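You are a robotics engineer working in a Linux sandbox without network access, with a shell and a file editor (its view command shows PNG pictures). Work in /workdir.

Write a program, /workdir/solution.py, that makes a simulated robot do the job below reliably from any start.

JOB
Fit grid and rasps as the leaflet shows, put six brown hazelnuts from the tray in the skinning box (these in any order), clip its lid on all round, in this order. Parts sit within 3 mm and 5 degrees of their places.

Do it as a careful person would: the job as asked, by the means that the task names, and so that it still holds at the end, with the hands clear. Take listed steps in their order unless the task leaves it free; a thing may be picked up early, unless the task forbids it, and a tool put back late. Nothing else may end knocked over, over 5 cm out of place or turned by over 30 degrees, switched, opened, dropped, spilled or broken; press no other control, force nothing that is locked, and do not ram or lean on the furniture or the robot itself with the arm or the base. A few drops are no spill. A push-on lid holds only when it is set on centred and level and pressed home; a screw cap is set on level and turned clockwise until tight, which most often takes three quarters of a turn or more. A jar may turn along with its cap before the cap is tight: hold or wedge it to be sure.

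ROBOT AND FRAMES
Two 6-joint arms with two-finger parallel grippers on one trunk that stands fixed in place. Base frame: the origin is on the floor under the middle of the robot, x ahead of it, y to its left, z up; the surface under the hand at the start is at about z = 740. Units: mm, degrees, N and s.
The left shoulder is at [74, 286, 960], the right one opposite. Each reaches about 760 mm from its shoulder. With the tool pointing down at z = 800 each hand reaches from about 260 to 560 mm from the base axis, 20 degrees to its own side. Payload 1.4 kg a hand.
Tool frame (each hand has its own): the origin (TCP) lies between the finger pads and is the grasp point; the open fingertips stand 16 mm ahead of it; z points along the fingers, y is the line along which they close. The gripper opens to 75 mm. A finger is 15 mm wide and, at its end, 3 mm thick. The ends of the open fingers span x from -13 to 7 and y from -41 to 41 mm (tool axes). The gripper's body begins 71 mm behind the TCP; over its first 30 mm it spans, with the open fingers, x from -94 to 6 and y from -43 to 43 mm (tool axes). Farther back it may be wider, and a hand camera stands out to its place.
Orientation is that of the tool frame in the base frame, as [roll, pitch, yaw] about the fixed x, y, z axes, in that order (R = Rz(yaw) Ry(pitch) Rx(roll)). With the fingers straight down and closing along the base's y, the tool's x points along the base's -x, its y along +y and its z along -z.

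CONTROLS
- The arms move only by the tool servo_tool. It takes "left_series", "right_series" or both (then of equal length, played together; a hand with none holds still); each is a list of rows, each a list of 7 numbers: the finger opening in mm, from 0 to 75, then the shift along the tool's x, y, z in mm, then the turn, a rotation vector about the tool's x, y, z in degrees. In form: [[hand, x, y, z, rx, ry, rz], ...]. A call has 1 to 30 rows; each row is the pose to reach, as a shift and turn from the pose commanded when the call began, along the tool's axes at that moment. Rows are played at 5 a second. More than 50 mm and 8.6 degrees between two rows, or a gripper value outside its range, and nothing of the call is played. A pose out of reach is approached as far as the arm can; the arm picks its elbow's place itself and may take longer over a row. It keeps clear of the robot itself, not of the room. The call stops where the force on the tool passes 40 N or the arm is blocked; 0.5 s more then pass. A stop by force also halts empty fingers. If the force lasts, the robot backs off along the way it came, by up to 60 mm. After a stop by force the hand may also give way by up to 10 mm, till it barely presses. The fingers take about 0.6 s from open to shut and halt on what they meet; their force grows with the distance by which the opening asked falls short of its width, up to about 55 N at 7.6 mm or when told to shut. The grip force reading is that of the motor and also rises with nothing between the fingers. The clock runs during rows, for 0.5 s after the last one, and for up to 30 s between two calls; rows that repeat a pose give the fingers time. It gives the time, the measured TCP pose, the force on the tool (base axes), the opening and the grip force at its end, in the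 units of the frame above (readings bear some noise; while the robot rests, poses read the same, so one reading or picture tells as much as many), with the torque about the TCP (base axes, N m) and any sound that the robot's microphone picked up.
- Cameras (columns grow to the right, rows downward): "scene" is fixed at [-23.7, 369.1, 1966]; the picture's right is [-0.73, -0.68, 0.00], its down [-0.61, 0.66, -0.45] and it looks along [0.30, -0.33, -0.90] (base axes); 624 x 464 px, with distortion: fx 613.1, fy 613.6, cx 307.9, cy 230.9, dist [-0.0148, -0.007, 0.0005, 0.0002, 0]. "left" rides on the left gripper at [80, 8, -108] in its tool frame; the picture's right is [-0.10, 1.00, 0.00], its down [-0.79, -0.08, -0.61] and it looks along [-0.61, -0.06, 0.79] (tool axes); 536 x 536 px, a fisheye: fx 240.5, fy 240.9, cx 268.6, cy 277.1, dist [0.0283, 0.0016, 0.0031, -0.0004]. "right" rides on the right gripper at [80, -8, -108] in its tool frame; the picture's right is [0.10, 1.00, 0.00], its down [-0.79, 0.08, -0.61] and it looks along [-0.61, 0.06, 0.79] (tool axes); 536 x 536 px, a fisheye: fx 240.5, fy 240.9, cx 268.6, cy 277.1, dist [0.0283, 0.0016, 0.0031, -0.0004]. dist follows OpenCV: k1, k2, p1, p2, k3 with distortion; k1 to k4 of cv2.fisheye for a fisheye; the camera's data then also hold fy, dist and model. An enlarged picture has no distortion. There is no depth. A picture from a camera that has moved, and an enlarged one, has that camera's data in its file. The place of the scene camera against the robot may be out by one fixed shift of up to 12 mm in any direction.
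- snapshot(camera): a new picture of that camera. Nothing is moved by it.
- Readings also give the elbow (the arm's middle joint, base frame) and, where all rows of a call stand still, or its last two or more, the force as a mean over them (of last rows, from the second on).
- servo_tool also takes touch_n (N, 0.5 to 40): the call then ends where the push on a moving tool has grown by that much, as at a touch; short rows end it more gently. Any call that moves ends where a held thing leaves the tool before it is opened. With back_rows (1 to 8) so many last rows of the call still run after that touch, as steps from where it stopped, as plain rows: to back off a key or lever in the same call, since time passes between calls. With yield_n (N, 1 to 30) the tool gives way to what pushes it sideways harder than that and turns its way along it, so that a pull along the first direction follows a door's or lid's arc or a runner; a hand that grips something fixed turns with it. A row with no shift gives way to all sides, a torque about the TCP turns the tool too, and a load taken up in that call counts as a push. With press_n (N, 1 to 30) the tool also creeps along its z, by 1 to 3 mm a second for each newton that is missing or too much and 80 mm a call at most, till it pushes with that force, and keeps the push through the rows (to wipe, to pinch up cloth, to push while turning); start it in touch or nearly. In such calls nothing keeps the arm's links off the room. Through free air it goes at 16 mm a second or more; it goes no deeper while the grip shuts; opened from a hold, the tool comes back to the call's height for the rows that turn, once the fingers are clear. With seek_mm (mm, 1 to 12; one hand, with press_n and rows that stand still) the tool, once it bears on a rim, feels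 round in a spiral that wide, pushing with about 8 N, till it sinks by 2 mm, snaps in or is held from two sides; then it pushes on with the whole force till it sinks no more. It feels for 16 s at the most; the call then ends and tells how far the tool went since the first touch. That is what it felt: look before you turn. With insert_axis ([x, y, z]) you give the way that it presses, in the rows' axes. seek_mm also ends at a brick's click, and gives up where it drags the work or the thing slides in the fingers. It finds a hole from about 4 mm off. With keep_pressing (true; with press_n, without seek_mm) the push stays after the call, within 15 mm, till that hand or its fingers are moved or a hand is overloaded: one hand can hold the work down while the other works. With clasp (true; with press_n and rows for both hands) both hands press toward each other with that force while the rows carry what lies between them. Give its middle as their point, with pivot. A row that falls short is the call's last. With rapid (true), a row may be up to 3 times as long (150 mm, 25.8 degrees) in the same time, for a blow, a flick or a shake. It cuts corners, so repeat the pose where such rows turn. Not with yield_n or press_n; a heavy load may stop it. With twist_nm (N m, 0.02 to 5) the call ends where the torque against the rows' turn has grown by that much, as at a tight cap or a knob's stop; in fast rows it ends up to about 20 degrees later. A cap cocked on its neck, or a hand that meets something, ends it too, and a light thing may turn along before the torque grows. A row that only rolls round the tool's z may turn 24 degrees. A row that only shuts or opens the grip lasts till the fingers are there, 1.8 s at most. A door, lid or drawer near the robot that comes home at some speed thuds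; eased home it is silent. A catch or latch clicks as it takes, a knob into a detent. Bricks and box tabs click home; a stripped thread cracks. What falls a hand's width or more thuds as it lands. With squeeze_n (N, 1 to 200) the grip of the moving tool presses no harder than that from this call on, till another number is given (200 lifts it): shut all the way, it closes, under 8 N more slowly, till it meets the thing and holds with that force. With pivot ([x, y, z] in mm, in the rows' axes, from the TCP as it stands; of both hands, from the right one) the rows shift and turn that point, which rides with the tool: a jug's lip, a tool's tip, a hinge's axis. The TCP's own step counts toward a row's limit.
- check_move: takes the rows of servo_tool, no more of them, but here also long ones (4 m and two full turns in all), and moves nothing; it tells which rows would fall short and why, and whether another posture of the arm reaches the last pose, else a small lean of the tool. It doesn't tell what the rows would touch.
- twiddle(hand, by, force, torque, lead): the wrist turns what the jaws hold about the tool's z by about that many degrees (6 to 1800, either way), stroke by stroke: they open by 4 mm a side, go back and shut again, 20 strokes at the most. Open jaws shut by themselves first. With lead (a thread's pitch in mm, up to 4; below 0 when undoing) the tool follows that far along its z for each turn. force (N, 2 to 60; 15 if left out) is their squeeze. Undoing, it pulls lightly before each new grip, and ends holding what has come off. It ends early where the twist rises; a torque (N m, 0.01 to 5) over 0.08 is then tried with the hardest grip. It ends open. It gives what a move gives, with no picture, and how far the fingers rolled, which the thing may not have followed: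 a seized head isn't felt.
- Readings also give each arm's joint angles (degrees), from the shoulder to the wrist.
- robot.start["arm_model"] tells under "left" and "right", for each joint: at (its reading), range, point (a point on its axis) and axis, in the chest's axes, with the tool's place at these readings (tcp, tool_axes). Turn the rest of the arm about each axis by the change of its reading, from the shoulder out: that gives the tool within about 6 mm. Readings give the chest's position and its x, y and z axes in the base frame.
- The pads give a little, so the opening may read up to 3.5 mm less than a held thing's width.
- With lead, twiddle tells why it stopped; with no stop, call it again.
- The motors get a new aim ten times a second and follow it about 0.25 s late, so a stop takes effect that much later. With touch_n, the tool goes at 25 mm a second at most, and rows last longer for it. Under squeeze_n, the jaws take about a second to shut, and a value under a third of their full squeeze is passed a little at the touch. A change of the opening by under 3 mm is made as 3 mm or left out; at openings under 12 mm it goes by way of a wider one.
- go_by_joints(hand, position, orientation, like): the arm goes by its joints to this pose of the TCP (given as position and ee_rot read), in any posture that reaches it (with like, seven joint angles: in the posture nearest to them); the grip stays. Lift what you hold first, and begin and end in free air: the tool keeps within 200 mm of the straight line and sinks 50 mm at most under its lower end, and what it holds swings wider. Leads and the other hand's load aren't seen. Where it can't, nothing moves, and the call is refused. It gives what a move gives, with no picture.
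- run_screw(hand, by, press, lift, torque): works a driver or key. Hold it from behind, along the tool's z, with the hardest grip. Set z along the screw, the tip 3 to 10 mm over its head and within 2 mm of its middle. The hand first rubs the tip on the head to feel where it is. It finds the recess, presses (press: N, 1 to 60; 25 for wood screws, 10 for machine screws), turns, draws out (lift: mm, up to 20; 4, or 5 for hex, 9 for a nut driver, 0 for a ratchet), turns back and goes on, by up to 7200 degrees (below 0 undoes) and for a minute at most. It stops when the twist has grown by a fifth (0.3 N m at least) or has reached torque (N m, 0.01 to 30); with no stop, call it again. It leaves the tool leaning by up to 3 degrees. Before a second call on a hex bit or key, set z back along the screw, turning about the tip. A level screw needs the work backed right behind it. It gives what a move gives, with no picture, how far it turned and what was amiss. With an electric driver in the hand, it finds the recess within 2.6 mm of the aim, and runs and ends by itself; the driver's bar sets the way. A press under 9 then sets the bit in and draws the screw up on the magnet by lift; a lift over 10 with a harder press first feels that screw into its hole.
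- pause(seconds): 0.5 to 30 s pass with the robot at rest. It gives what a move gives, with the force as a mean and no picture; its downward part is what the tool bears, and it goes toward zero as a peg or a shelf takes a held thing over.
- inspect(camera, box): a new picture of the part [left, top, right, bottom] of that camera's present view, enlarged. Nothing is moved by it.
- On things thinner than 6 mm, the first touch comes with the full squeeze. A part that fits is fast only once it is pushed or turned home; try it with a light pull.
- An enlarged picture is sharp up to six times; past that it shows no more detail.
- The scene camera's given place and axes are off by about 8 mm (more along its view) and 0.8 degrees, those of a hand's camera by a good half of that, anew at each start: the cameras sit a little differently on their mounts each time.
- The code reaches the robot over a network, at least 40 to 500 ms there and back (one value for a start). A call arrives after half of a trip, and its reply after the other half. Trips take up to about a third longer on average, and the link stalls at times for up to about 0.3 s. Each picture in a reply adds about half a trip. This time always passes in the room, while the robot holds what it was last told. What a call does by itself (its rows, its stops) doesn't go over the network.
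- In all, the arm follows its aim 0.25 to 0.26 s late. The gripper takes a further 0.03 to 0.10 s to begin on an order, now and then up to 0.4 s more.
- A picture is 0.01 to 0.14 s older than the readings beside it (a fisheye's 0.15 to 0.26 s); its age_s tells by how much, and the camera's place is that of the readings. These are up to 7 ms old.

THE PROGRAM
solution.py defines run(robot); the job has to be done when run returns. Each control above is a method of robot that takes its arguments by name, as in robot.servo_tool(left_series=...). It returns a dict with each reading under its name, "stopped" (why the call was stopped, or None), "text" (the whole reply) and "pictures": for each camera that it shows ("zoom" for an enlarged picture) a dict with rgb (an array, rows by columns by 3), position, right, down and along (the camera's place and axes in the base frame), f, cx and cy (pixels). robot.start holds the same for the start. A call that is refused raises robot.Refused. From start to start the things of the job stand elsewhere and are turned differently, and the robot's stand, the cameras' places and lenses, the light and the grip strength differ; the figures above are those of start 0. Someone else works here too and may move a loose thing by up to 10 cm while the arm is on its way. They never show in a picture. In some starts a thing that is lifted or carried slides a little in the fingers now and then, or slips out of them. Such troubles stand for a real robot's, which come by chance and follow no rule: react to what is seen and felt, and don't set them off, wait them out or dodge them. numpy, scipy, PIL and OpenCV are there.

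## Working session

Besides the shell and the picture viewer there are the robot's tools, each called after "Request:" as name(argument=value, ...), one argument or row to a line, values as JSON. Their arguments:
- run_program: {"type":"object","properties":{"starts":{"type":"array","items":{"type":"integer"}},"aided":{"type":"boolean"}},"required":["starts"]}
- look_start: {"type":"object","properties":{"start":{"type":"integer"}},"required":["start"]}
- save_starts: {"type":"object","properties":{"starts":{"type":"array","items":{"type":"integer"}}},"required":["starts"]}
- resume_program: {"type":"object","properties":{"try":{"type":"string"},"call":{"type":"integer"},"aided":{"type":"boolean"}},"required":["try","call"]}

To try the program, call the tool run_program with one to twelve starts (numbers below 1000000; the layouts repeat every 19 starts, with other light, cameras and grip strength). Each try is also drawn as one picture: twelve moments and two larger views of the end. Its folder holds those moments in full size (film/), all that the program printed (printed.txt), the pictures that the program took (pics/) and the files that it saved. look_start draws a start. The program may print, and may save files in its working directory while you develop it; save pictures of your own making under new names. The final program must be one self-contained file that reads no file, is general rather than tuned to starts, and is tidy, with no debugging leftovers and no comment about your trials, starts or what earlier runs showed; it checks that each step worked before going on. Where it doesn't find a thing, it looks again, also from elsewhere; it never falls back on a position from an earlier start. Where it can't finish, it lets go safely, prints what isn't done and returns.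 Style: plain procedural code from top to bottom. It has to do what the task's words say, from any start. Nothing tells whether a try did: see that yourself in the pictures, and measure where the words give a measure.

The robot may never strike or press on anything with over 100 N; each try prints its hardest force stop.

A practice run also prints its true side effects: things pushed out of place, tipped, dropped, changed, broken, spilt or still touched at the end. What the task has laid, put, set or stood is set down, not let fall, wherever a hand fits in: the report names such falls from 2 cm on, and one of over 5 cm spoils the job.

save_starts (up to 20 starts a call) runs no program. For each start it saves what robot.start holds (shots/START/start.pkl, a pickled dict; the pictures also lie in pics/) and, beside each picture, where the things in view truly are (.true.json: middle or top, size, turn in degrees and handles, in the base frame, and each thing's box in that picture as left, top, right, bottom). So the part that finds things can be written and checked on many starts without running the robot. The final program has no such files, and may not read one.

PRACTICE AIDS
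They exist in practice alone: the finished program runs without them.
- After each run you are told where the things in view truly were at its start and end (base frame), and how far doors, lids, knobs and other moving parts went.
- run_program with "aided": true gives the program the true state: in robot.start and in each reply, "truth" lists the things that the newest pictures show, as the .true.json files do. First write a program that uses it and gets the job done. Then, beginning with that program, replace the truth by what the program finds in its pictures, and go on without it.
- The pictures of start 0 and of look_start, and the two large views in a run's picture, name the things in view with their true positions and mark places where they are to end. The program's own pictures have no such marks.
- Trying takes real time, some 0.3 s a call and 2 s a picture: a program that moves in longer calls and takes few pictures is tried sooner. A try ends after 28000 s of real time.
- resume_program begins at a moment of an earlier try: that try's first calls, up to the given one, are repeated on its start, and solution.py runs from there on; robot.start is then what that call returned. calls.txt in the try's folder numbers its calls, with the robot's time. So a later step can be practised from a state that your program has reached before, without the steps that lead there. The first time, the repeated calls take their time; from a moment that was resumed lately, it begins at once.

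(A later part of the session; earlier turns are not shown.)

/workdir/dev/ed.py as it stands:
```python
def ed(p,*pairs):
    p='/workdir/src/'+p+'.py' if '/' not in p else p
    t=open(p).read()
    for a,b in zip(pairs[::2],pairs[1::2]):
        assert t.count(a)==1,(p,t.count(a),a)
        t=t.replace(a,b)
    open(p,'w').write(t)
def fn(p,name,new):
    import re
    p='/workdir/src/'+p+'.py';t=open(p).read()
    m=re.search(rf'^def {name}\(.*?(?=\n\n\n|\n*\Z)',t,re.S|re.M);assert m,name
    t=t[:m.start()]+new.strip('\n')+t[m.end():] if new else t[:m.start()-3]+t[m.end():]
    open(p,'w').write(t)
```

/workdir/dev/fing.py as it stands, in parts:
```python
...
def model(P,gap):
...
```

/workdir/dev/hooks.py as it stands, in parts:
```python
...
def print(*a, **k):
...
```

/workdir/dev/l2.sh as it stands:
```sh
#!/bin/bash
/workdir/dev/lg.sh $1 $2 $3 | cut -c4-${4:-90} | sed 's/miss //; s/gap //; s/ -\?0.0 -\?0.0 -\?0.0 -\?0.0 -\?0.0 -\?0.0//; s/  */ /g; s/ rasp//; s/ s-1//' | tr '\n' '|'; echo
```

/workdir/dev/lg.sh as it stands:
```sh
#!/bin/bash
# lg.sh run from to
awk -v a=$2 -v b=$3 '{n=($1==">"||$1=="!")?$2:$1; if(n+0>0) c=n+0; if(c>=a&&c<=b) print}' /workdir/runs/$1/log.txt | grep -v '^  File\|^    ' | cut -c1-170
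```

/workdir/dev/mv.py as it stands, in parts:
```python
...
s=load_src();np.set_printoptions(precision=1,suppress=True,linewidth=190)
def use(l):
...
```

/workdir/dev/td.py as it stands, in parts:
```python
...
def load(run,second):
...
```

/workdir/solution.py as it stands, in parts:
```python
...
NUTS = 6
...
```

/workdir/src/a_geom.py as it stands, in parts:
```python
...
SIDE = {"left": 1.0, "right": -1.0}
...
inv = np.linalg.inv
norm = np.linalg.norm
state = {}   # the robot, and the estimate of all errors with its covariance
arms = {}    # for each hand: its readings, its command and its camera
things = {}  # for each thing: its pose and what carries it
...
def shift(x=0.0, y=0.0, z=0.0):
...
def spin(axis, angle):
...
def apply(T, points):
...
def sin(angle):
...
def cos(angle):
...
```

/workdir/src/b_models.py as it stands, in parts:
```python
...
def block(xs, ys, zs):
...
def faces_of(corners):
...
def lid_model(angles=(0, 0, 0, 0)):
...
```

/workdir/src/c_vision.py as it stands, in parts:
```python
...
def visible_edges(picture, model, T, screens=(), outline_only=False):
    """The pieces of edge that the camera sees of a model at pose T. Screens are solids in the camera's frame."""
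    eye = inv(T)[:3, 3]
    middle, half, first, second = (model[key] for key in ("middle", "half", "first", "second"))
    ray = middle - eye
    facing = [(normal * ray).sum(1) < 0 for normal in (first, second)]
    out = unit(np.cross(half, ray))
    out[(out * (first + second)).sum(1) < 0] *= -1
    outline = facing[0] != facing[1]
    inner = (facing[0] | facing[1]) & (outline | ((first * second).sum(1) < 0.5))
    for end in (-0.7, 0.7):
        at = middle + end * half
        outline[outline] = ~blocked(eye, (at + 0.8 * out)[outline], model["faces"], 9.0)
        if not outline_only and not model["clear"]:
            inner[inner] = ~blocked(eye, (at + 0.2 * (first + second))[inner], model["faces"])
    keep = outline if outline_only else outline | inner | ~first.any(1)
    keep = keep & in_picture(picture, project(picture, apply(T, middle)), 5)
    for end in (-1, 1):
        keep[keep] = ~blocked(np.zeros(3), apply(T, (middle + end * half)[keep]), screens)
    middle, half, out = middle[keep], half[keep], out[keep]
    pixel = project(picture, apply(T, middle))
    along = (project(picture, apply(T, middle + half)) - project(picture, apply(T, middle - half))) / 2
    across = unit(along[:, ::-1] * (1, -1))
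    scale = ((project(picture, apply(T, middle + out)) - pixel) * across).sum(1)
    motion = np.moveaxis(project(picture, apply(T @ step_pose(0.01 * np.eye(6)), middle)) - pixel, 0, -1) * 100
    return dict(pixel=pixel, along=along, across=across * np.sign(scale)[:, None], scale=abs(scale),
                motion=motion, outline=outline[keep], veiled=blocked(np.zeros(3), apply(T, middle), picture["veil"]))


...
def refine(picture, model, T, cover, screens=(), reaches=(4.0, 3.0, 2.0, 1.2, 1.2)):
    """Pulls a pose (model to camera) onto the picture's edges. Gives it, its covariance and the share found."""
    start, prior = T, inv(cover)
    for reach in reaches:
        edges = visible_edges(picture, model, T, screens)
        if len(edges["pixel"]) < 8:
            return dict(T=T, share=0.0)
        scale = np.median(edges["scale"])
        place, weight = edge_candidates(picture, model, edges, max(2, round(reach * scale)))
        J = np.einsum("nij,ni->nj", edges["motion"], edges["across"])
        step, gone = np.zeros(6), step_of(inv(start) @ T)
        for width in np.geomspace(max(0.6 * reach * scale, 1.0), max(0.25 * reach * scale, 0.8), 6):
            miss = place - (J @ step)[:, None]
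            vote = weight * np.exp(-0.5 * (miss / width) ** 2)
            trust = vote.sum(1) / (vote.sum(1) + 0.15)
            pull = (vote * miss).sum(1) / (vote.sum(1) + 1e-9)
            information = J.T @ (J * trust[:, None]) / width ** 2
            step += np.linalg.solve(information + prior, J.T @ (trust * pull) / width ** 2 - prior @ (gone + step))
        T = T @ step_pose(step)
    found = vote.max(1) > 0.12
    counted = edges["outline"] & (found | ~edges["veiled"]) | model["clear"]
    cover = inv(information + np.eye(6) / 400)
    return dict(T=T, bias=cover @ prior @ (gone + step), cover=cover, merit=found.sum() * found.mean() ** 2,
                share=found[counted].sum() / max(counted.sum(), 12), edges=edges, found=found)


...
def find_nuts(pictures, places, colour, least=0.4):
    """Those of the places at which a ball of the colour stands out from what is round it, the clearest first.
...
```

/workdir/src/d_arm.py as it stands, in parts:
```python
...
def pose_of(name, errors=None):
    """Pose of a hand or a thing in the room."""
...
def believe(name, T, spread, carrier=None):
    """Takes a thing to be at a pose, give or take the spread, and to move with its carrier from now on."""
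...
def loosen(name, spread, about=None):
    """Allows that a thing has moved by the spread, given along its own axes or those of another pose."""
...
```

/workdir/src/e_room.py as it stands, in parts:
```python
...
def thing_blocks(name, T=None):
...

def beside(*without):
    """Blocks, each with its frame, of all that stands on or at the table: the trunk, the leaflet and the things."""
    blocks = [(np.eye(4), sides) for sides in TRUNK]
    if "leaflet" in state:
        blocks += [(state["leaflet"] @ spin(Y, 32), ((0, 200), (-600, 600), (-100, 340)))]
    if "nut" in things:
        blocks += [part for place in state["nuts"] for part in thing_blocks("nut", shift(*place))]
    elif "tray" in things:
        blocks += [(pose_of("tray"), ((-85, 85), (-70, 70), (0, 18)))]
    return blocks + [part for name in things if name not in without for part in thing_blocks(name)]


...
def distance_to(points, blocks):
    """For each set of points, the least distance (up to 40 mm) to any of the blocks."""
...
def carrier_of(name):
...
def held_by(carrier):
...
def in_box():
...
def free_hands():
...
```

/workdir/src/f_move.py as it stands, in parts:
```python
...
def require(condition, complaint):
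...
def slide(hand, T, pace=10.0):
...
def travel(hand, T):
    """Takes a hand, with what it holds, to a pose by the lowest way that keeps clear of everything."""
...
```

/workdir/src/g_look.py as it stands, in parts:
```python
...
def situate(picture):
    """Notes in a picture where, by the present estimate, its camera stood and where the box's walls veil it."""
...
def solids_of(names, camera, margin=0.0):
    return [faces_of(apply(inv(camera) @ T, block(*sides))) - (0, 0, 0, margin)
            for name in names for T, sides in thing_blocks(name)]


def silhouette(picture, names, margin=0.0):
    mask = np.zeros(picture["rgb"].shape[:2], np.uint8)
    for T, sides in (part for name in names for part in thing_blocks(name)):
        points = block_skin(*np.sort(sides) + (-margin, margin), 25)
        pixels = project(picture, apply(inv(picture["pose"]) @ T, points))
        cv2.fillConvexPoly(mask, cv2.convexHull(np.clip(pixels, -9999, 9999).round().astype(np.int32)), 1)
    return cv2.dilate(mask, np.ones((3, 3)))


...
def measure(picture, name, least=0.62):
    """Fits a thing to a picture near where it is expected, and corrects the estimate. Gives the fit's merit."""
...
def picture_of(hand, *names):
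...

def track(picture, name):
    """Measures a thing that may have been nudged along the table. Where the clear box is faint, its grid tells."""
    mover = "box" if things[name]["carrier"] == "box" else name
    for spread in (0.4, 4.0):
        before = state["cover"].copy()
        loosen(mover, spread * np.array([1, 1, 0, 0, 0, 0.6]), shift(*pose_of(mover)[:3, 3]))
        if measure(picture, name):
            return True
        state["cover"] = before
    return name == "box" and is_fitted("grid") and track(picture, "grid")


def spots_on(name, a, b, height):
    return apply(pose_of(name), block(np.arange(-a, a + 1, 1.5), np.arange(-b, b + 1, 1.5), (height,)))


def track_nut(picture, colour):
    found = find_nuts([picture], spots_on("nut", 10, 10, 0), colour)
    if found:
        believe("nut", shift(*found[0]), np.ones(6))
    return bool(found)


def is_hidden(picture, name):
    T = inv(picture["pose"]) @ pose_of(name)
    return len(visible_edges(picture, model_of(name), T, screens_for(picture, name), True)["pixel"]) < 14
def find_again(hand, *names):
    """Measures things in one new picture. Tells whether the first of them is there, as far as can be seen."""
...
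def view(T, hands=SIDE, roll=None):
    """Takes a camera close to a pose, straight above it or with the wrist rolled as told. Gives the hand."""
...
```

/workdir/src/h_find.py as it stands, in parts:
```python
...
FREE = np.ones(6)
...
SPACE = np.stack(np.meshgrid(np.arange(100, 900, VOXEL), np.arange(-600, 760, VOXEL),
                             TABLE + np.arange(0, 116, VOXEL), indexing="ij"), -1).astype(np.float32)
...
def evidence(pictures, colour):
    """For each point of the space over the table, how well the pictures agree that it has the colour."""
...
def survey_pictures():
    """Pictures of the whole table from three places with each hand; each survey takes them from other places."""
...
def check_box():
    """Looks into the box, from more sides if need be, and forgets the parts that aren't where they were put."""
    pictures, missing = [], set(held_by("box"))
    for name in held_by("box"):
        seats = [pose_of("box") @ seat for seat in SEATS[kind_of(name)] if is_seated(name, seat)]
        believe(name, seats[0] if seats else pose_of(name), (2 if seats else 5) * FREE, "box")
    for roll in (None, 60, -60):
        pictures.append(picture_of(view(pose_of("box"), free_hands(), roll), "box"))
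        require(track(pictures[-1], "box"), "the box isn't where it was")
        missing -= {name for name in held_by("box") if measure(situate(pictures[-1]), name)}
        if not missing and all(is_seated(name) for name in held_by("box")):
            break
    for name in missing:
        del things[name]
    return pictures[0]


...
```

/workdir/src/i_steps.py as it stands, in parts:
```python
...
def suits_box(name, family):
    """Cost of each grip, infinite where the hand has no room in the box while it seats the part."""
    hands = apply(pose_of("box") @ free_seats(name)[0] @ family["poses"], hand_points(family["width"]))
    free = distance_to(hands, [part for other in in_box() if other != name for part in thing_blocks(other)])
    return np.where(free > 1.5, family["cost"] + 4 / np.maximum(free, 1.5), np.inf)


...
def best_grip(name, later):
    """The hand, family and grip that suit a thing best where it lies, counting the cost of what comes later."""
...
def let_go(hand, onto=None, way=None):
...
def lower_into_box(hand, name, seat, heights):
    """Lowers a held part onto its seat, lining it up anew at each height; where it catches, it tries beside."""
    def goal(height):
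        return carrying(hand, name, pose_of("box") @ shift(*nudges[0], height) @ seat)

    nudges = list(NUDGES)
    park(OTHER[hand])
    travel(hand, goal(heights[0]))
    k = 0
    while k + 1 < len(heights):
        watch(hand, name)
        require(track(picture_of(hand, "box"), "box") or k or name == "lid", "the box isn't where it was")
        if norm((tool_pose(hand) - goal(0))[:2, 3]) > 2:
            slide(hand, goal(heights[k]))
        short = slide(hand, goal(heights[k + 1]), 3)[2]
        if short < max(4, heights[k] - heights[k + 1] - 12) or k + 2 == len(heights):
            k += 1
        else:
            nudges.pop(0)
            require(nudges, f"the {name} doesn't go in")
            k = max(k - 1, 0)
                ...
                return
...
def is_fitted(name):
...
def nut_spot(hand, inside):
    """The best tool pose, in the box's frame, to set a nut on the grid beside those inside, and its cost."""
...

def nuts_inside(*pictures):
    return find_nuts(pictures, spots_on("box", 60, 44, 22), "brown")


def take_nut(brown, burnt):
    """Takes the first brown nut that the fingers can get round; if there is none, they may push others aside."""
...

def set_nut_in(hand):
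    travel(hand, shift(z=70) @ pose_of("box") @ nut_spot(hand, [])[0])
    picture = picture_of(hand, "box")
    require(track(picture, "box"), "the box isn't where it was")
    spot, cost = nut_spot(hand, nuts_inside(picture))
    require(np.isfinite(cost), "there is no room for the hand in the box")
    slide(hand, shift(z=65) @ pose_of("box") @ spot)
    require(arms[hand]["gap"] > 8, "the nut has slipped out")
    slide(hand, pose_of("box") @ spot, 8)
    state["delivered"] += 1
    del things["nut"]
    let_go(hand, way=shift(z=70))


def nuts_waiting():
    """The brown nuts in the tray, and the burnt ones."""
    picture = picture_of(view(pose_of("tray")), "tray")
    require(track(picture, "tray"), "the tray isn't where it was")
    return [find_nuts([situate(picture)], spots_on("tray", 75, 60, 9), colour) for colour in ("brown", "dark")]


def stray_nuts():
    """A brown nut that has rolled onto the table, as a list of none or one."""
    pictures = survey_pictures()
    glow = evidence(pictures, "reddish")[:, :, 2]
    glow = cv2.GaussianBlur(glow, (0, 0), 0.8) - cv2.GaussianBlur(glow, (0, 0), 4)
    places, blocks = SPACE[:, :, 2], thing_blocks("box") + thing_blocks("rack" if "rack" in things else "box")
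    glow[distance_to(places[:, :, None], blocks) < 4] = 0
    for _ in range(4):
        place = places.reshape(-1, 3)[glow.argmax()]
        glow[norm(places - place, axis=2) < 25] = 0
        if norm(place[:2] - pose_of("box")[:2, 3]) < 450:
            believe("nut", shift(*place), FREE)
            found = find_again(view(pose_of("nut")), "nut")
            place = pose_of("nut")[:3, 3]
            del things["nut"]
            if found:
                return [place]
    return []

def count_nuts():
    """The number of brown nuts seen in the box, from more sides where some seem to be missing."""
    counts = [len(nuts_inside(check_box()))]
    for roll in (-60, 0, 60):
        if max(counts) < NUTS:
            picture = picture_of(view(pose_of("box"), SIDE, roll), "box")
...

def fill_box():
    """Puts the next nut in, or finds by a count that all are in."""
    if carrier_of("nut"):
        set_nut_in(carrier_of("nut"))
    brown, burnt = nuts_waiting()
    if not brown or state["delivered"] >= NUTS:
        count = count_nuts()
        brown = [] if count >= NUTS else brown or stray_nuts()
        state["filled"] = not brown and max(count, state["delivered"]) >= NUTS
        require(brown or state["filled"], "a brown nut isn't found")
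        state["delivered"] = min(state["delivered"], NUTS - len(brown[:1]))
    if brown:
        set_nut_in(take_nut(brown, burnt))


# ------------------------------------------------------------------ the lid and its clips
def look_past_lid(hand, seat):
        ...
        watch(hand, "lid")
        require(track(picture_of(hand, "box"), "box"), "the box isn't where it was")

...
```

View /workdir/v/a.png

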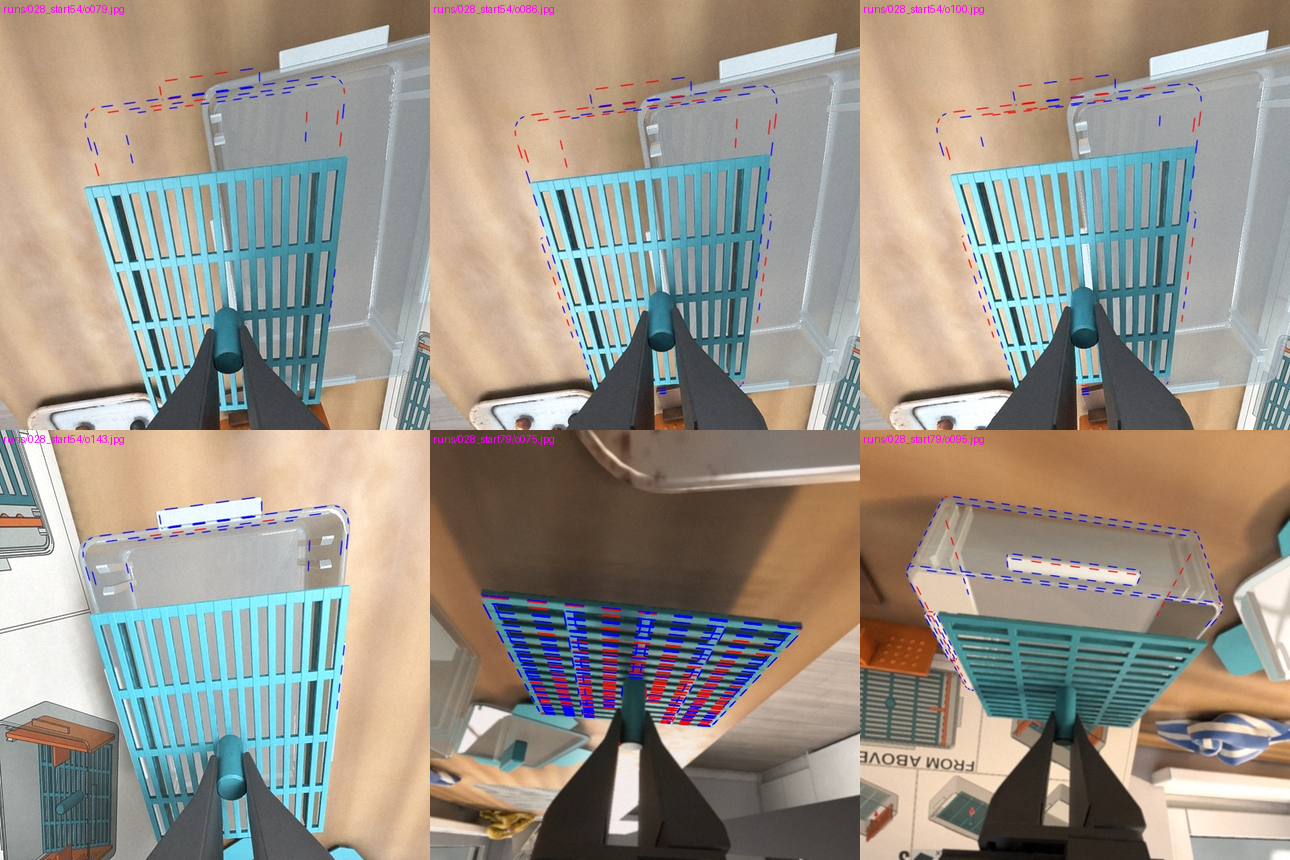

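```bash
cd /workdir/dev; python3 - <<'E'
from ed import *
ed('c_vision','edges=edges, found=found)','edges=edges, found=found, vote=vote.max(1), wmax=weight.max(1))')
E
cat > tfb.py <<'E'
from mv import *
import re,copy
R=[];rng=np.random.default_rng(0);fits=[]
_r=s.refine
def refine(*a,**k):
    f=_r(*a,**k);fits.append(f);return f
s.refine=refine
for run in sys.argv[2:]:
    ns=sorted({int(m[1]) for m in re.finditer(r'^   (\d+) . box:',open(f'../runs/{run}/log.txt').read(),re.M)})
    for n in ns:
        if n<60 or (run=='028_start54' and n<126):continue
        l=pickle.load(open(f'../runs/{run}/log{n:03d}.pkl','rb'));p=l.pop('pic');p['float']=p['rgb'].astype(np.float32)
        for k in range(3):
            use(copy.deepcopy(l));fits.clear()
            if k:
                a=rng.uniform(0,6.3);d=rng.uniform(15,90)
                s.things['box']['T']=s.shift(d*np.cos(a),d*np.sin(a))@s.things['box']['T']@s.spin(2,rng.uniform(-10,10))
            s.loosen('box',4*np.array([1,1,0,0,0,.6]) if k else .4*np.array([1,1,0,0,0,.6]))
            ok=s.measure(p,'box');f=max(fits,key=lambda f:f['share'])
            if 'vote' in f:R.append(dict(run=run,n=n,k=k,ok=ok,held=(s.held_by(p['hand'])or[''])[0][-4:],**{x:f[x] for x in('share','merit','vote','wmax')},outline=f['edges']['outline']))
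pickle.dump(R,open(sys.argv[1],'wb'))
E
python3 tfb.py /tmp/r1.pkl 028_start{51,49,50,54,55,60,79} & python3 tfb.py /tmp/r2.pkl 027_start{38,44,47,48,53,56} 026_start{12,14}; wait
cat > q.py <<'E'
import pickle,numpy as np
np.set_printoptions(precision=2,suppress=True,linewidth=170)
R=pickle.load(open('/tmp/r1.pkl','rb'))+pickle.load(open('/tmp/r2.pkl','rb'))
T=[r for r in R if r['k']==0];F=[r for r in R if r['k']]
print(len(T),np.mean([r['ok']>0 for r in T]),len(F),np.mean([r['ok']>0 for r in F]))
T=[r for r in T if r['ok']];F=[r for r in F if r['ok']]
feats=dict(share=lambda r:r['share'],mean=lambda r:r['vote'].mean(),s3=lambda r:(r['vote']>.3).mean(),s25=lambda r:(r['vote']>.25).mean(),s4=lambda r:(r['vote']>.4).mean(),out=lambda r:r['vote'][r['outline']].mean())
for k,f in feats.items():
    t=np.array([f(r) for r in T]);x=np.array([f(r) for r in F]);print(k,np.nanquantile(t,[0,.01,.03,.1,.5]),np.nanquantile(x,[.5,.8,.9,.97,1]))
E
python3 q.py
```

```text
444 0.9864864864864865 940 0.37659574468085105
share [0.64 0.72 0.74 0.79 0.9 ] [0.71 0.81 0.88 0.93 0.98]
mean [0.29 0.32 0.33 0.36 0.43] [0.25 0.35 0.41 0.48 0.51]
s3 [0.43 0.47 0.49 0.57 0.71] [0.38 0.59 0.68 0.77 0.86]
s25 [0.51 0.53 0.55 0.63 0.77] [0.45 0.65 0.75 0.82 0.93]
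s4 [0.24 0.34 0.36 0.41 0.56] [0.24 0.42 0.52 0.65 0.72]
out [0.35 0.46 0.5  0.57 0.7 ] [0.31 0.55 0.66 0.75 0.85]
```

```bash
cd /workdir/dev; python3 - <<'E'
from ed import *
ed('c_vision','motion=motion, outline=','half=half, middle=middle, motion=motion, outline=')
t=open('tfb.py').read()
t=t.replace("fits.clear()","fits.clear();B0=s.pose_of('box')")
t=t.replace("outline=f['edges']['outline']))","outline=f['edges']['outline'],half=f['edges']['half'],middle=f['edges']['middle'],T=f['T']))")
open('tfb.py','w').write(t)
E
python3 tfb.py /tmp/r1.pkl 028_start{51,49,50,54,55,60,79} & python3 tfb.py /tmp/r2.pkl 027_start{38,44,47,48,53,56} 026_start{12,14}; wait
cat > q.py <<'E'
import pickle,numpy as np
np.set_printoptions(precision=2,suppress=True,linewidth=170)
R=pickle.load(open('/tmp/r1.pkl','rb'))+pickle.load(open('/tmp/r2.pkl','rb'))
base={(r['run'],r['n']):r['T'] for r in R if r['k']==0}
def err(r):
    D=np.linalg.inv(base[r['run'],r['n']])@r['T'];return np.linalg.norm((D@[0,0,60,1])[:2])
T=[r for r in R if r['k']==0];F=[r for r in R if r['k'] and (r['run'],r['n']) in base and err(r)>8];nF=len(F)
print(len(T),np.mean([r['ok']>0 for r in T]),len(F),np.mean([r['ok']>0 for r in F]))
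T=[r for r in T if r['ok']];F=[r for r in F if r['ok']]
def grp(r,v,prior,m=3,sides=False):
    g=abs(r['half']).argmax(1)
    if sides:g=np.where(g==2,9,g*2+(r['middle'][np.arange(len(g)),1-g%2]>0))
    return min((v[g==k].sum()+prior*m)/((g==k).sum()+m) for k in (range(4) if sides else range(2)))
feats=dict(share=lambda r:r['share'],mean=lambda r:r['vote'].mean(),s25=lambda r:(r['vote']>.25).mean(),out=lambda r:r['vote'][r['outline']].mean(),
 out3=lambda r:(r['vote'][r['outline']]>.3).mean(),out4=lambda r:(r['vote'][r['outline']]>.4).mean(),
 gm=lambda r:grp(r,r['vote'],.4),g25=lambda r:grp(r,r['vote']>.25,.7),gs=lambda r:grp(r,r['vote'],.4,3,True),gs25=lambda r:grp(r,r['vote']>.25,.7,3,True),both=lambda r:r['vote'].mean()+.5*r['vote'][r['outline']].mean())
for k,f in feats.items():
    t=np.array([f(r) for r in T]);x=np.array([f(r) for r in F]);q=np.nanquantile(t,[0,.01,.03,.1]);print(k,q,[round((x>v).sum()/nF,3) for v in q])
E
python3 q.py
```

```text
444 0.9864864864864865 788 0.350253807106599
share [0.64 0.72 0.74 0.79] [np.float64(0.31), np.float64(0.124), np.float64(0.09), np.float64(0.042)]
mean [0.29 0.32 0.33 0.36] [np.float64(0.076), np.float64(0.042), np.float64(0.034), np.float64(0.014)]
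s25 [0.51 0.53 0.55 0.63] [np.float64(0.082), np.float64(0.06), np.float64(0.049), np.float64(0.02)]
out [0.35 0.46 0.5  0.57] [np.float64(0.09), np.float64(0.027), np.float64(0.023), np.float64(0.01)]
out3 [0.55 0.7  0.77 0.83] [np.float64(0.063), np.float64(0.02), np.float64(0.015), np.float64(0.008)]
out4 [0.42 0.59 0.66 0.74] [np.float64(0.071), np.float64(0.023), np.float64(0.015), np.float64(0.008)]
gm [0.22 0.24 0.28 0.32] [np.float64(0.151), np.float64(0.082), np.float64(0.024), np.float64(0.004)]
g25 [0.27 0.41 0.48 0.56] [np.float64(0.258), np.float64(0.094), np.float64(0.042), np.float64(0.011)]
gs [0.18 0.23 0.25 0.29] [np.float64(0.204), np.float64(0.072), np.float64(0.032), np.float64(0.009)]
gs25 [0.21 0.36 0.42 0.46] [np.float64(0.255), np.float64(0.081), np.float64(0.046), np.float64(0.023)]
both [0.51 0.55 0.59 0.65] [np.float64(0.057), np.float64(0.036), np.float64(0.02), np.float64(0.009)]
```

```bash
cd /workdir/dev; cat > tfa.py <<'E'
from mv import *
import re,copy
R=[];rng=np.random.default_rng(0);fits=[]
_r=s.refine
def refine(*a,**k):
    f=_r(*a,**k);fits.append(f);return f
s.refine=refine
for run in sys.argv[3:]:
    ns=sorted({(int(m[1]),m[2]) for m in re.finditer(r'^   (\d+) . ([\w ]+):',open(f'../runs/{run}/log.txt').read(),re.M)})
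    for n,name in ns:
        if n<60 or (run=='028_start54' and n<126 and name=='box') or name.split()[-1] not in sys.argv[2]:continue
        l=pickle.load(open(f'../runs/{run}/log{n:03d}.pkl','rb'));p=l.pop('pic');p['float']=p['rgb'].astype(np.float32)
        if l['things'][name]['carrier'] in s.SIDE:continue
        mover='box' if l['things'][name]['carrier'] else name
        for k in range(3):
            use(copy.deepcopy(l));fits.clear()
            if 'clips' in s.things['lid']:s.things['lid']['model']=s.lid_model(s.things['lid']['clips'])
            if k:
                a=rng.uniform(0,6.3);d=rng.uniform(15,90)
                s.things[mover]['T']=s.shift(d*np.cos(a),d*np.sin(a))@s.things[mover]['T']@s.spin(2,rng.uniform(-10,10))
            s.situate(p)
            s.loosen(mover,4*np.array([1,1,0,0,0,.6]) if k else .4*np.array([1,1,0,0,0,.6]),s.shift(*s.pose_of(mover)[:3,3]))
            ok=s.measure(p,name);f=max(fits,key=lambda f:f['share'])
            if 'vote' in f:R.append(dict(run=run,n=n,name=name,kind=name.split()[-1]+('*' if mover!=name else ''),k=k,ok=ok,held=(s.held_by(p['hand'])or[''])[0][-4:],**{x:f[x] for x in('share','merit','vote','T')},**{x:f['edges'][x] for x in('outline','half','middle','veiled')}))
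pickle.dump(R,open(sys.argv[1],'wb'))
E
python3 tfa.py /tmp/a1.pkl grid,lid,rasp,tray 028_start{51,49,50,54,55,60,79} & python3 tfa.py /tmp/a2.pkl grid,lid,rasp,tray 027_start{38,44,47,48,53,56} 026_start{12,14}; wait
cat > q3.py <<'E'
import pickle,numpy as np,sys
np.set_printoptions(precision=2,suppress=True,linewidth=170)
R=sum((pickle.load(open(f,'rb')) for f in sys.argv[1:]),[])
base={(r['run'],r['n'],r['name']):r['T'] for r in R if r['k']==0 and r['ok']}
def err(r):
    D=np.linalg.inv(base[r['run'],r['n'],r['name']])@r['T'];return np.linalg.norm((D@[0,0,20,1])[:2])
for kind in sorted({r['kind'] for r in R}):
    T=[r for r in R if r['k']==0 and r['kind']==kind];F=[r for r in R if r['k'] and r['kind']==kind and (r['run'],r['n'],r['name']) in base and err(r)>5]
    print(kind,len(T),'acc %.3f'%np.mean([r['ok']>0 for r in T]),len(F),'false %.3f'%np.mean([r['ok']>0 for r in F]),np.quantile([r['share'] for r in T if r['ok']],[0,.02,.05,.1,.5]),np.sort([r['share'] for r in F if r['ok']])[::-1][:16])
E
python3 q3.py /tmp/a1.pkl /tmp/a2.pkl
```

```text
grid 26 acc 1.000 47 false 0.319 [0.92 0.93 0.94 0.96 1.  ] [0.86 0.85 0.84 0.81 0.81 0.78 0.77 0.77 0.75 0.74 0.73 0.7  0.69 0.67 0.63]
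grid* 124 acc 0.992 218 false 0.633 [0.81 0.81 0.83 0.86 0.98] [1. 1. 1. 1. 1. 1. 1. 1. 1. 1. 1. 1. 1. 1. 1. 1.]
lid 26 acc 1.000 37 false 0.000 [0.93 0.94 0.96 0.98 1.  ] []
lid* 183 acc 0.989 310 false 0.000 [0.62 0.65 0.68 0.75 0.88] []
rasp 70 acc 0.943 107 false 0.075 [0.8  0.83 0.91 0.93 1.  ] [0.78 0.77 0.71 0.7  0.69 0.69 0.68 0.63]
rasp* 76 acc 1.000 118 false 0.042 [0.88 0.9  0.92 0.93 1.  ] [0.94 0.86 0.83 0.65 0.62]
tray 108 acc 1.000 186 false 0.038 [0.74 0.76 0.77 0.79 0.86] [0.76 0.64 0.63 0.63 0.63 0.63 0.62]
```

```bash
cd /workdir/dev; cat > q4.py <<'E'
exec(open('q3.py').read().split('for kind')[0].replace('sys.argv[1:]','sys.argv[2:]'))
def grp(r,v,prior,m=3):
    g=abs(r['half']).argmax(1);u=~r['veiled']
    return min((v[(g==k)&u].sum()+prior*m)/(((g==k)&u).sum()+m) for k in range(2))
feats=dict(share=lambda r:r['share'],all=lambda r:(r['vote']>.12).mean(),unv=lambda r:(r['vote'][~r['veiled']]>.12).sum()/max((~r['veiled']).sum(),12),
 unvo=lambda r:(r['vote'][~r['veiled']&r['outline']]>.12).sum()/max((~r['veiled']&r['outline']).sum(),12),out=lambda r:(r['vote'][r['outline']]>.12).mean(),out3=lambda r:(r['vote'][r['outline']]>.3).mean(),
 g=lambda r:grp(r,r['vote']>.12,.7),merit=lambda r:r['merit'])
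for kind in sys.argv[1].split(','):
    T=[r for r in R if r['k']==0 and r['kind']==kind and r['ok']];F=[r for r in R if r['k'] and r['kind']==kind and (r['run'],r['n'],r['name']) in base and err(r)>5];nF=len(F);F=[r for r in F if r['ok']]
    for k,f in feats.items():
        t=np.array([f(r) for r in T]);x=np.array([f(r) for r in F]);q=np.nanquantile(t,[0,.02,.1,.5]);print(kind,k,q,np.array([(x>=v).sum()/nF for v in q]))
E
python3 q4.py 'grid*' /tmp/a1.pkl /tmp/a2.pkl 2>/dev/null; cat >> q.py <<'E'
o=lambda r:(r['vote'][r['outline']]>.3).mean()
print([(r['run'][9:],r['n'],r['held'],round(float(o(r)),2),int(r['outline'].sum()),round(float(r['share']),2)) for r in sorted(T,key=o)[:14]])
print([(r['held'],round(float(o(r)),2),int(r['outline'].sum()),round(float(r['share']),2),round(err(r))) for r in sorted(F,key=o)[-16:]])
E
python3 q.py | tail -2
```

```text
grid* share [0.81 0.81 0.86 0.98] [0.47 0.46 0.4  0.1 ]
grid* all [0.04 0.08 0.31 0.59] [0.62 0.6  0.19 0.03]
grid* unv [0.08 0.24 0.44 0.65] [0.33 0.22 0.08 0.  ]
grid* unvo [0.08 0.12 0.43 0.94] [0.32 0.28 0.18 0.  ]
grid* out [0.08 0.13 0.42 0.87] [0.62 0.59 0.18 0.  ]
grid* out3 [0.06 0.08 0.25 0.74] [0.55 0.5  0.23 0.  ]
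grid* g [0.1  0.21 0.35 0.59] [0.6  0.48 0.25 0.06]
grid* merit [ 0.02  0.2  12.34 92.9 ] [0.62 0.59 0.18 0.02]
[('60', 434, 'rasp', 0.55, 33, 0.88), ('60', 95, 'grid', 0.64, 75, 0.79), ('54', 159, 'grid', 0.66, 47, 0.83), ('60', 92, 'grid', 0.69, 77, 0.73), ('48', 145, '', 0.69, 55, 0.64), ('60', 560, 'lid', 0.7, 47, 0.8), ('60', 428, 'rasp', 0.73, 33, 0.8), ('49', 90, 'grid', 0.74, 70, 0.83), ('48', 160, 'rasp', 0.74, 43, 0.73), ('79', 199, '', 0.75, 75, 0.82), ('79', 524, '', 0.76, 71, 0.8), ('49', 377, '', 0.76, 72, 0.91), ('79', 374, 'nut', 0.77, 81, 0.8), ('79', 342, 'nut', 0.77, 82, 0.8)]
[('rasp', 0.7, 30, 0.69, 27), ('grid', 0.7, 54, 0.66, 38), ('lid', 0.74, 38, 0.82, 33), ('nut', 0.74, 43, 0.85, 14), ('rasp', 0.78, 37, 0.83, 24), ('rasp', 0.79, 42, 0.7, 50), ('nut', 0.81, 47, 0.82, 8), ('rasp', 0.81, 27, 0.83, 21), ('rasp', 0.82, 38, 0.81, 41), ('grid', 0.82, 22, 0.76, 51), ('rasp', 0.84, 31, 0.9, 15), ('rasp', 0.84, 38, 0.8, 41), ('rasp', 0.85, 26, 0.79, 17), ('rasp', 0.85, 27, 0.88, 14), ('rasp', 0.85, 34, 0.81, 42), ('rasp', 0.94, 33, 0.93, 16)]
```

```bash
cd /workdir/dev; python3 - <<'E'
from ed import *
ed('c_vision','half=half, middle=middle, motion=motion, outline=','motion=motion, outline=',
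'''    found = vote.max(1) > 0.12
    counted = edges["outline"] & (found | ~edges["veiled"]) | model["clear"]
''','''    found = vote.max(1) > 0.12
    counted = edges["outline"] & (found | ~edges["veiled"])
    share = found[counted].sum() / max(counted.sum(), 12)
    if model["clear"]:  # the grain of the table is as strong as a clear thing's inner edges, but not as its outline
        share = min(found.mean(), np.sum(vote[edges["outline"]].max(1) > 0.3) / max(edges["outline"].sum(), 12))
''','''share=found[counted].sum() / max(counted.sum(), 12), edges=edges, found=found, vote=vote.max(1), wmax=weight.max(1))''','share=share, edges=edges, found=found)')
fn('g_look','track','''
def track(picture, name):
    """Measures a thing that may have been nudged along the table. Gives the fit's merit."""
    mover = "box" if things[name]["carrier"] == "box" else name
    for spread in (0.4, 4.0):
        before = state["cover"].copy()
        loosen(mover, spread * np.array([1, 1, 0, 0, 0, 0.6]), shift(*pose_of(mover)[:3, 3]))
        merit = measure(picture, name)
        if merit:
            return merit
        state["cover"] = before
    return 0


def sees_box(picture):
    """Measures the box or, where its clear walls are too faint, the grid in it. Tells whether either is there."""
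    return track(picture, "box") > 0 or is_fitted("grid") and track(picture, "grid") > 80


def look_at_box(hand):
    """A picture of the box, which has to show it in its place unless surveys have just found it there."""
    picture = picture_of(hand, "box")
    require(sees_box(picture) or state["setbacks"] > 1, "the box isn't where it was")
    return situate(picture)
''')
ed('h_find','''        pictures.append(picture_of(view(pose_of("box"), free_hands(), roll), "box"))
        require(track(pictures[-1], "box"), "the box isn't where it was")
        missing -= {name for name in held_by("box") if measure(situate(pictures[-1]), name)}''',
'''        pictures.append(look_at_box(view(pose_of("box"), free_hands(), roll)))
        missing -= {name for name in held_by("box") if measure(pictures[-1], name)}''')
ed('i_steps','''        require(track(picture_of(hand, "box"), "box") or k or name == "lid", "the box isn't where it was")
''','''        if k < 2 and name != "lid":
            look_at_box(hand)
        else:
            sees_box(picture_of(hand, "box"))
''','''        require(track(picture_of(hand, "box"), "box"), "the box isn't where it was")''','        look_at_box(hand)')
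fn('i_steps','set_nut_in','''
def set_nut_in(hand):
    travel(hand, shift(z=70) @ pose_of("box") @ nut_spot(hand, [])[0])
    spot, cost = nut_spot(hand, nuts_inside(look_at_box(hand)))
    require(np.isfinite(cost), "there is no room for the hand in the box")
    slide(hand, shift(z=65) @ pose_of("box") @ spot)
    require(arms[hand]["gap"] > 8, "the nut has slipped out")
    require(slide(hand, pose_of("box") @ spot, 8)[2] < 14, "the hand doesn't get down into the box")
    state["delivered"] += 1
    del things["nut"]
    let_go(hand, way=shift(z=70))
''')
fn('i_steps','stray_nuts','''
def stray_nuts():
    """A brown nut that has rolled onto the table within reach, as a list of none or one."""
    glow = evidence(survey_pictures(), "reddish")[:, :, 2]
    glow = cv2.GaussianBlur(glow, (0, 0), 0.8) - cv2.GaussianBlur(glow, (0, 0), 4)
    places = SPACE[:, :, 2]
    glow[distance_to(places[:, :, None], beside("tray", "lid")) < 4] = 0
    for _ in range(6):
        place = places.reshape(-1, 3)[glow.argmax()]
        glow[norm(places - place, axis=2) < 25] = 0
        believe("nut", shift(*place), FREE)
        found = best_grip("nut", lambda hand, family: 0.0) and find_again(view(pose_of("nut")), "nut")
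        place = things.pop("nut")["T"][:3, 3]
        if found:
            return [place]
    return []
''')
fn('i_steps','count_nuts','''
def count_nuts():
    """The number of brown nuts seen in the box from three sides."""
    return max(len(nuts_inside(look_at_box(view(pose_of("box"), SIDE, roll)))) for roll in (None, -60, 60))
''')
fn('i_steps','nuts_inside','''
def nuts_inside(picture):
    return find_nuts([picture], spots_on("box", 60, 44, 22), "brown")
''')
E
./l2.sh 028_start49 317 380 60; python3 tm.py 028_start49; cat > q5.py <<'E'
from mv import *
for n in (58,232,233,234,251,252,319,320,321):
    f=f'../runs/028_start49/log{n:03d}.pkl'
    if os.path.exists(f):
        l=pickle.load(open(f,'rb'));print(n,[[int(c) for c in t['centre']] for t in l['truth'] if 'brown' in t['name'] or t['name']=='tray'])
E
python3 q5.py
```

```text
> 317 r 0.4 0.2 -0.1 19.9|>> 317 fill_box|319 r tray: ok 0.93/43 s0 0.2 -0.0 0.0 0.0 -0.0 -0.0|323 l box: ok 0.84/120 s2 -1.3 -0.8 0.1 -0.2 0.1 -0.1|323 l grid: ok 0.86/73 s1 0.1 0.4 0.8 -0.1 0.0 -1.2|323 l first: ok 1.00/40 s1 -0.6 -0.9 -0.2 -0.4 -0.1 |323 l second: ok 1.00/38 s0 -0.6 0.4 -0.1 0.3 0.1 -0|327 r box: ok 0.87/166 s1 0.1 -0.4 0.5 -0.1 -0.0 0.2|329 r box: ok 0.92/206 s3 0.7 -1.2 0.8 -0.2 -0.2 0.1|331 r box: ok 0.78/102 s3 0.2 0.6 -0.1 0.2 -0.0 -0.2|>> 331 stray_nuts|> 352 r -0.7 0.5 0.6 29.7|> 354 r -2.2 0.1 -0.6 29.7|> 355 r 0.4 -0.1 0.7 29.7|> 357 r 0.7 0.3 -0.2 15.3 [-252.9 46.7 40. ]|360 r box: ok 0.88/141 s1 0.2 0.6 -0.3 0.0 0.1 -0.1|> 361 r 1.9 0.8 0.6 15.3 [40.4 -2.3 89.7]|> 362 r 0.0 -0.2 -0.4 15.3 [39.7 -0.2 23.6]|> 363 r 0.7 -0.2 0.5 15.3|> 365 r 0.5 -0.3 -2.1 20.3|>> 365 fill_box|367 r tray: ok 0.93/43 s0 0.2 0.1 0.1 0.0 -0.0 -0.0|371 l box: ok 0.85/132 s1 -1.3 -0.5 -0.0 -0.1 0.1 -0.1|371 l grid: ok 0.82/56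 s1 -0.0 0.3 0.7 -0.4 0.1 -1.2|371 l first: ok 1.00/40 s1 -0.6 -0.8 -0.3 -0.2 -0.0 |371 l second: ok 1.00/38 s0 -0.6 0.3 -0.1 0.3 0.1 0.|375 r box: ok 0.88/168 s0 0.1 -0.1 0.0 0.0 -0.0 0.1|377 r box: ok 0.92/207 s3 0.3 -1.5 0.8 -0.3 -0.1 0.0|379 r box: ok 0.77/103 s3 0.3 1.2 -0.3 0.2 -0.0 -0.0|>> 379 stray_nuts|>> 404 fit_lid|>> 404 slide_box|
028_start49: 202 plate 579 -106; 
58 [[419, -107, 749], [387, -121, 749], [399, -39, 749], [426, -67, 749], [453, -95, 749], [443, -131, 749], [419, -88, 748]]
234 [[419, -107, 749], [387, -121, 749], [399, -39, 749], [426, -67, 749], [453, -95, 749], [443, -131, 749], [419, -88, 748]]
251 [[399, 110, 763], [387, -121, 749], [399, -39, 749], [426, -67, 749], [443, -131, 749], [419, -107, 749], [419, -88, 748]]
319 [[400, 112, 763], [389, 98, 762], [409, 143, 762], [377, 149, 763], [378, 194, 762], [387, -121, 749], [419, -88, 748]]
```

```bash
cd /workdir; rm -f v/*; python3 mont.py v/a.png 2 400 runs/028_start49/o{319,353}.jpg; cd dev; cat > tn4.py <<'E'
from mv import *
import re
for cols in (('brown',),('reddish',),('dark',)):
  tot=np.zeros(3,int)
  for run in sys.argv[1:]:
    for n in sorted({int(m[1]) for m in re.finditer(r'^   (\d+) . tray: ok',open(f'../runs/{run}/log.txt').read(),re.M)}):
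        l=pickle.load(open(f'../runs/{run}/log{n:03d}.pkl','rb'));use(l);p=l['pic'];p['float']=p['rgb'].astype(np.float32);s.track(p,'tray');s.situate(p)
        tb=[t for t in l['truth'] if t['name']=='tray'][0];off=np.array(tb['centre'][:2])-s.pose_of('tray')[:2,3]
        tn=np.array([t['centre'] for t in l['truth'] if ('burnt' if cols[0]=='dark' else 'brown') in t['name'] and t['centre'][2]<755]).reshape(-1,3)
        fo=np.array(s.find_nuts([p],s.spots_on('tray',75,60,9),cols[0])).reshape(-1,3)
        d=np.linalg.norm(tn[:,None,:2]-off-fo[None,:,:2],axis=2);hit=(d<8).any(1).sum();tot+=(len(tn),hit,len(fo)-hit)
        if hit<len(tn) or len(fo)>hit:print(run[9:],n,len(tn),hit,len(fo),end=' | ')
  print(cols,tot)
E
python3 tn4.py 028_start{51,49,50,54,55,60,79} 027_start{38,44,47,48,53,56} 026_start{12,14,15,17,2,7}
```

```text
49 234 6 5 5 | 49 251 5 4 4 | 49 268 4 3 3 | 49 286 3 2 2 | 49 303 2 1 1 | 49 319 1 0 0 | ('brown',) [525 519   0]
49 234 6 5 5 | 49 251 5 4 4 | 49 268 4 3 3 | 49 286 3 2 2 | 49 303 2 1 1 | 49 319 1 0 0 | ('reddish',) [525 519   0]
79 381 2 2 3 | ('dark',) [268 268   1]
```

View /workdir/v/a.png

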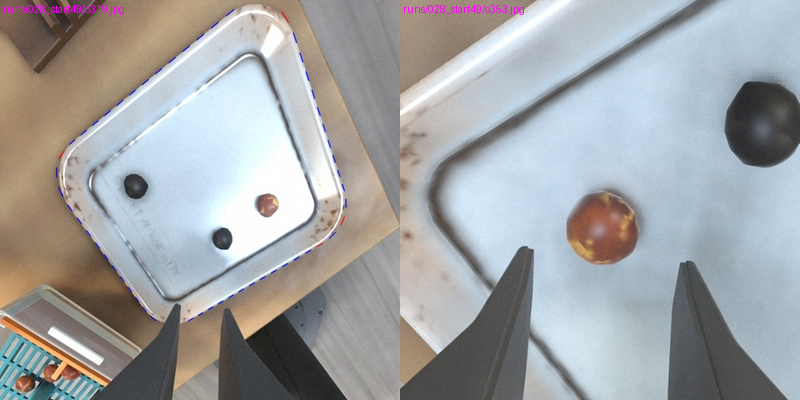

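```bash
cd /workdir/dev; python3 - <<'E'
from ed import *
fn('i_steps','nuts_inside','''
def nuts_inside(*pictures):
    return find_nuts(pictures, spots_on("box", 60, 44, 22), "brown")
''')
fn('i_steps','count_nuts','''
def count_nuts():
    """The number of brown nuts that are seen in the box from four sides."""
    return len(nuts_inside(*[look_at_box(view(pose_of("box"), SIDE, roll)) for roll in (None, -60, 0, 60)]))
''')
fn('i_steps','nuts_waiting','''
def nuts_waiting():
    """The brown nuts in the tray, and the burnt ones. Glare may hide a nut from one side."""
    for roll in (None, -60, 60):
        picture = picture_of(view(pose_of("tray"), SIDE, roll), "tray")
        require(track(picture, "tray") or state["setbacks"] > 1, "the tray isn't where it was")
        spots = spots_on("tray", 75, 60, 9)
        brown, burnt = (find_nuts([situate(picture)], spots, colour) for colour in ("brown", "dark"))
        if brown or state["delivered"] >= NUTS:
            break
    return brown, burnt
''')
fn('i_steps','fill_box','''
def fill_box():
    """Puts the next nut in, or finds that all are in. Where the tray doesn't tally with those carried, it counts."""
    if carrier_of("nut"):
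        set_nut_in(carrier_of("nut"))
    brown, burnt = nuts_waiting()
    signs = (not brown, state["delivered"] >= NUTS)
    if all(signs) or any(signs) and count_nuts() >= NUTS:
        check_box()
        state["filled"] = True
    else:
        brown = brown or stray_nuts()
        require(brown, "a brown nut isn't found")
        set_nut_in(take_nut(brown, burnt))
''')
ed('i_steps','''    places = SPACE[:, :, 2]
    glow[distance_to(places[:, :, None], beside("tray", "lid")) < 4] = 0
''','''    places = SPACE[:, :, 2]
    glow[distance_to(places[:, :, None], blocks_of(things.keys() - {"tray", "lid"})) < 4] = 0
''','''distance_to(hands, [part for other in in_box() if other != name for part in thing_blocks(other)])''','distance_to(hands, blocks_of(set(in_box()) - {name}))')
ed('e_room','def beside(*without):','''def blocks_of(names):
    return [part for name in names for part in thing_blocks(name)]


def beside(*without):''','''    return blocks + [part for name in things if name not in without for part in thing_blocks(name)]''','''    return blocks + blocks_of(things.keys() - without)''')
ed('g_look','''    return [faces_of(apply(inv(camera) @ T, block(*sides))) - (0, 0, 0, margin)
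            for name in names for T, sides in thing_blocks(name)]''','''    return [faces_of(apply(inv(camera) @ T, block(*sides))) - (0, 0, 0, margin) for T, sides in blocks_of(names)]''',
'(part for name in names for part in thing_blocks(name)):','blocks_of(names):')
E
cat > q5.py <<'E'
from mv import *
for run,ns in (('028_start79',(415,418,420,422)),('028_start54',(360,365,369,373)),('028_start49',(323,327,329,331)),('028_start49',(371,375,377,379))):
    P=[]
    for n in ns:
        l=pickle.load(open(f'../runs/{run}/log{n:03d}.pkl','rb'));use(l);p=l['pic'];p['float']=p['rgb'].astype(np.float32);print(s.sees_box(p),end=' ');P.append(s.situate(p))
    print(run,[len(s.nuts_inside(p)) for p in P],len(s.nuts_inside(*P)))
l=pickle.load(open(f'../runs/028_start54/log079.pkl','rb'));use(l);p=l['pic'];p['float']=p['rgb'].astype(np.float32);print(s.sees_box(p))
E
python3 q5.py; cat td2.py
```

```text
True True True True 028_start79 [5, 4, 2, 5] 6
True True True True 028_start54 [6, 4, 5, 4] 6
True True True True 028_start49 [5, 3, 4, 4] 5
True True True True 028_start49 [6, 4, 5, 5] 6
False
from td import *
for run in sys.argv[1:]:
    P,seen=load(run,0);s.things.clear();t0=time.time()
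    s.state.update(calibrated=False);s.state.pop('table',0);s.state.pop('leaflet',0)
    s.survey_pictures=lambda:[s.sightlines(p) for p in P]
    try:s.survey()
    except RuntimeError as e:print(e)
    print(run,'%.0f'%(time.time()-t0),' | '.join(n[:4]+' '+err(s.kind_of(n),s.pose_of(n),seen) for n in s.things),'| leaf',err('leaflet',s.state['leaflet'],seen),flush=True)
import resource;print('rss',resource.getrusage(0).ru_maxrss//1000)
```

```bash
cd /workdir/dev; ls ../runs; (python3 td2.py 028_start{51,49,50,54,55,60,79} 026_start{12,14,15} > /tmp/o1.txt 2>&1 &  python3 td2.py 027_start{38,41,44,47,48,53,56} 026_start{17,2,7} > /tmp/o2.txt 2>&1; wait); cat /tmp/o1.txt /tmp/o2.txt | sed 's/lid[^|]*| //; s/grid[^|]*| //; s/| firs.*//'
```

```text
002_start12
003_start12
004_start3
004_start5
004_start9
005_start17
005_start2
005_start9
006_start0
006_start13
007_start0
008_start0
009_start0
010_start0
011_start0
012_start0
013_start0
013_start9
014_start1
014_start16
014_start9
015_start1
015_start5
015_start7
015_start9
016_start1
016_start11
016_start18
016_start3
016_start4
016_start8
017_start0
017_start10
017_start14
017_start6
018_start11
018_start12
018_start14
018_start15
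018_start17
018_start18
018_start3
019_start0
020_start3
021_start3
022_start20
022_start21
022_start22
022_start23
022_start24
022_start26
022_start27
022_start30
022_start33
022_start34
023_start23
024_start23
024_start24
025_start0
025_start1
025_start12
025_start14
025_start15
025_start17
025_start2
025_start4
025_start5
025_start6
025_start7
025_start8
026_start12
026_start14
026_start15
026_start17
026_start2
026_start7
027_start38
027_start41
027_start44
027_start47
027_start48
027_start53
027_start56
028_start49
028_start50
028_start51
028_start54
028_start55
028_start60
028_start79
029_start51
030_start60
028_start51 28 box -6/-4 a-0 | tray -8/-4 a-1 | rack -13/-5 a-1 
028_start49 27 box 4/-1 a-0 | tray 5/-2 a-1 | rack 7/-2 a0 
028_start50 26 box 4/-1 a-0 | tray -0/-5 a-1 | rack 4/-5 a-1 
028_start54 24 box -11/3 a1 | tray -9/-1 a2 | rack -7/0 a-0 
028_start55 22 box 5/3 a0 | tray 7/0 a1 | rack 7/3 a-0 
028_start60 23 box -1/1 a-0 | tray -2/-1 a-0 | rack 3/-2 a-0 
028_start79 22 box -4/5 a-0 | tray -5/4 a-0 | rack -1/3 a-0 
026_start12 23 box 1/-2 a-0 | tray 1/-4 a-0 | rack 4/-3 a0 
026_start14 29 box 1/2 a1 | tray 3/-1 a1 | rack 6/2 a0 
026_start15 24 box -3/4 a1 | tray -4/4 a0 | rack -1/1 a1 
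rss 355
027_start38 29 box -9/-2 a-0 | tray -11/-3 a-0 | rack -9/-5 a-1 
027_start41 25 box -3/-3 a-0 | tray -5/-5 a-0 | rack 1/-7 a-0 
027_start44 25 box 14/-5 a-0 | tray 10/-7 a-0 | rack 13/-14 a-2 
027_start47 21 box -9/-4 a0 | tray -9/-6 a0 | rack -8/-6 a0 
027_start48 21 box 2/7 a0 | tray 3/0 a0 | rack 7/2 a0 
027_start53 26 box 4/9 a1 | tray 3/5 a-0 | rack 7/6 a0 
027_start56 24 box 4/-6 a-1 | tray 1/-6 a-1 | rack 5/-9 a-0 
026_start17 21 box 6/9 a0 | tray 9/5 a1 | rack 13/9 a1 
026_start2 28 box -2/3 a-0 | tray -3/1 a-0 | rack -3/1 a1 
026_start7 24 box 10/2 a0 | tray 11/-0 a-0 | rack 13/1 a0 
rss 352
```

```bash
cd /workdir/runs; for r in 02[2-8]_*; do grep -h '!!' $r/log.txt 2>/dev/null | grep -v "^   !!.*\['\(stray\|slide_box\|put_down\|hand_over\)" | sed "s/RuntimeError//; s/\[.*//; s/^   !!/$r/; s/_start/s/" | head -3; done | cut -c1-80 | tr '\n' '|'
```

```text
022s23 119 ("the box isn't where it was") |022s23 160 ("the box isn't where it was") |022s30 41 ("the right camera doesn't find the things from close by") |027s41 107 ('no hand can get at the first rasp') |027s41 209 ("the first rasp isn't seen in the fingers") |027s41 231 ("the box isn't where it was") |027s47 336 ("the box isn't where it was slid") |028s54 123 ("the box isn't where it was") |028s60 122 ('the first rasp was missed') |028s60 174 ("the first rasp isn't where it was") |028s60 247 ("the first rasp isn't where it was") |028s79 75 ("the grid isn't seen in the fingers") |028s79 219 ("the second rasp isn't where it was") |028s79 446 ('no camera can get near enough') |
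```

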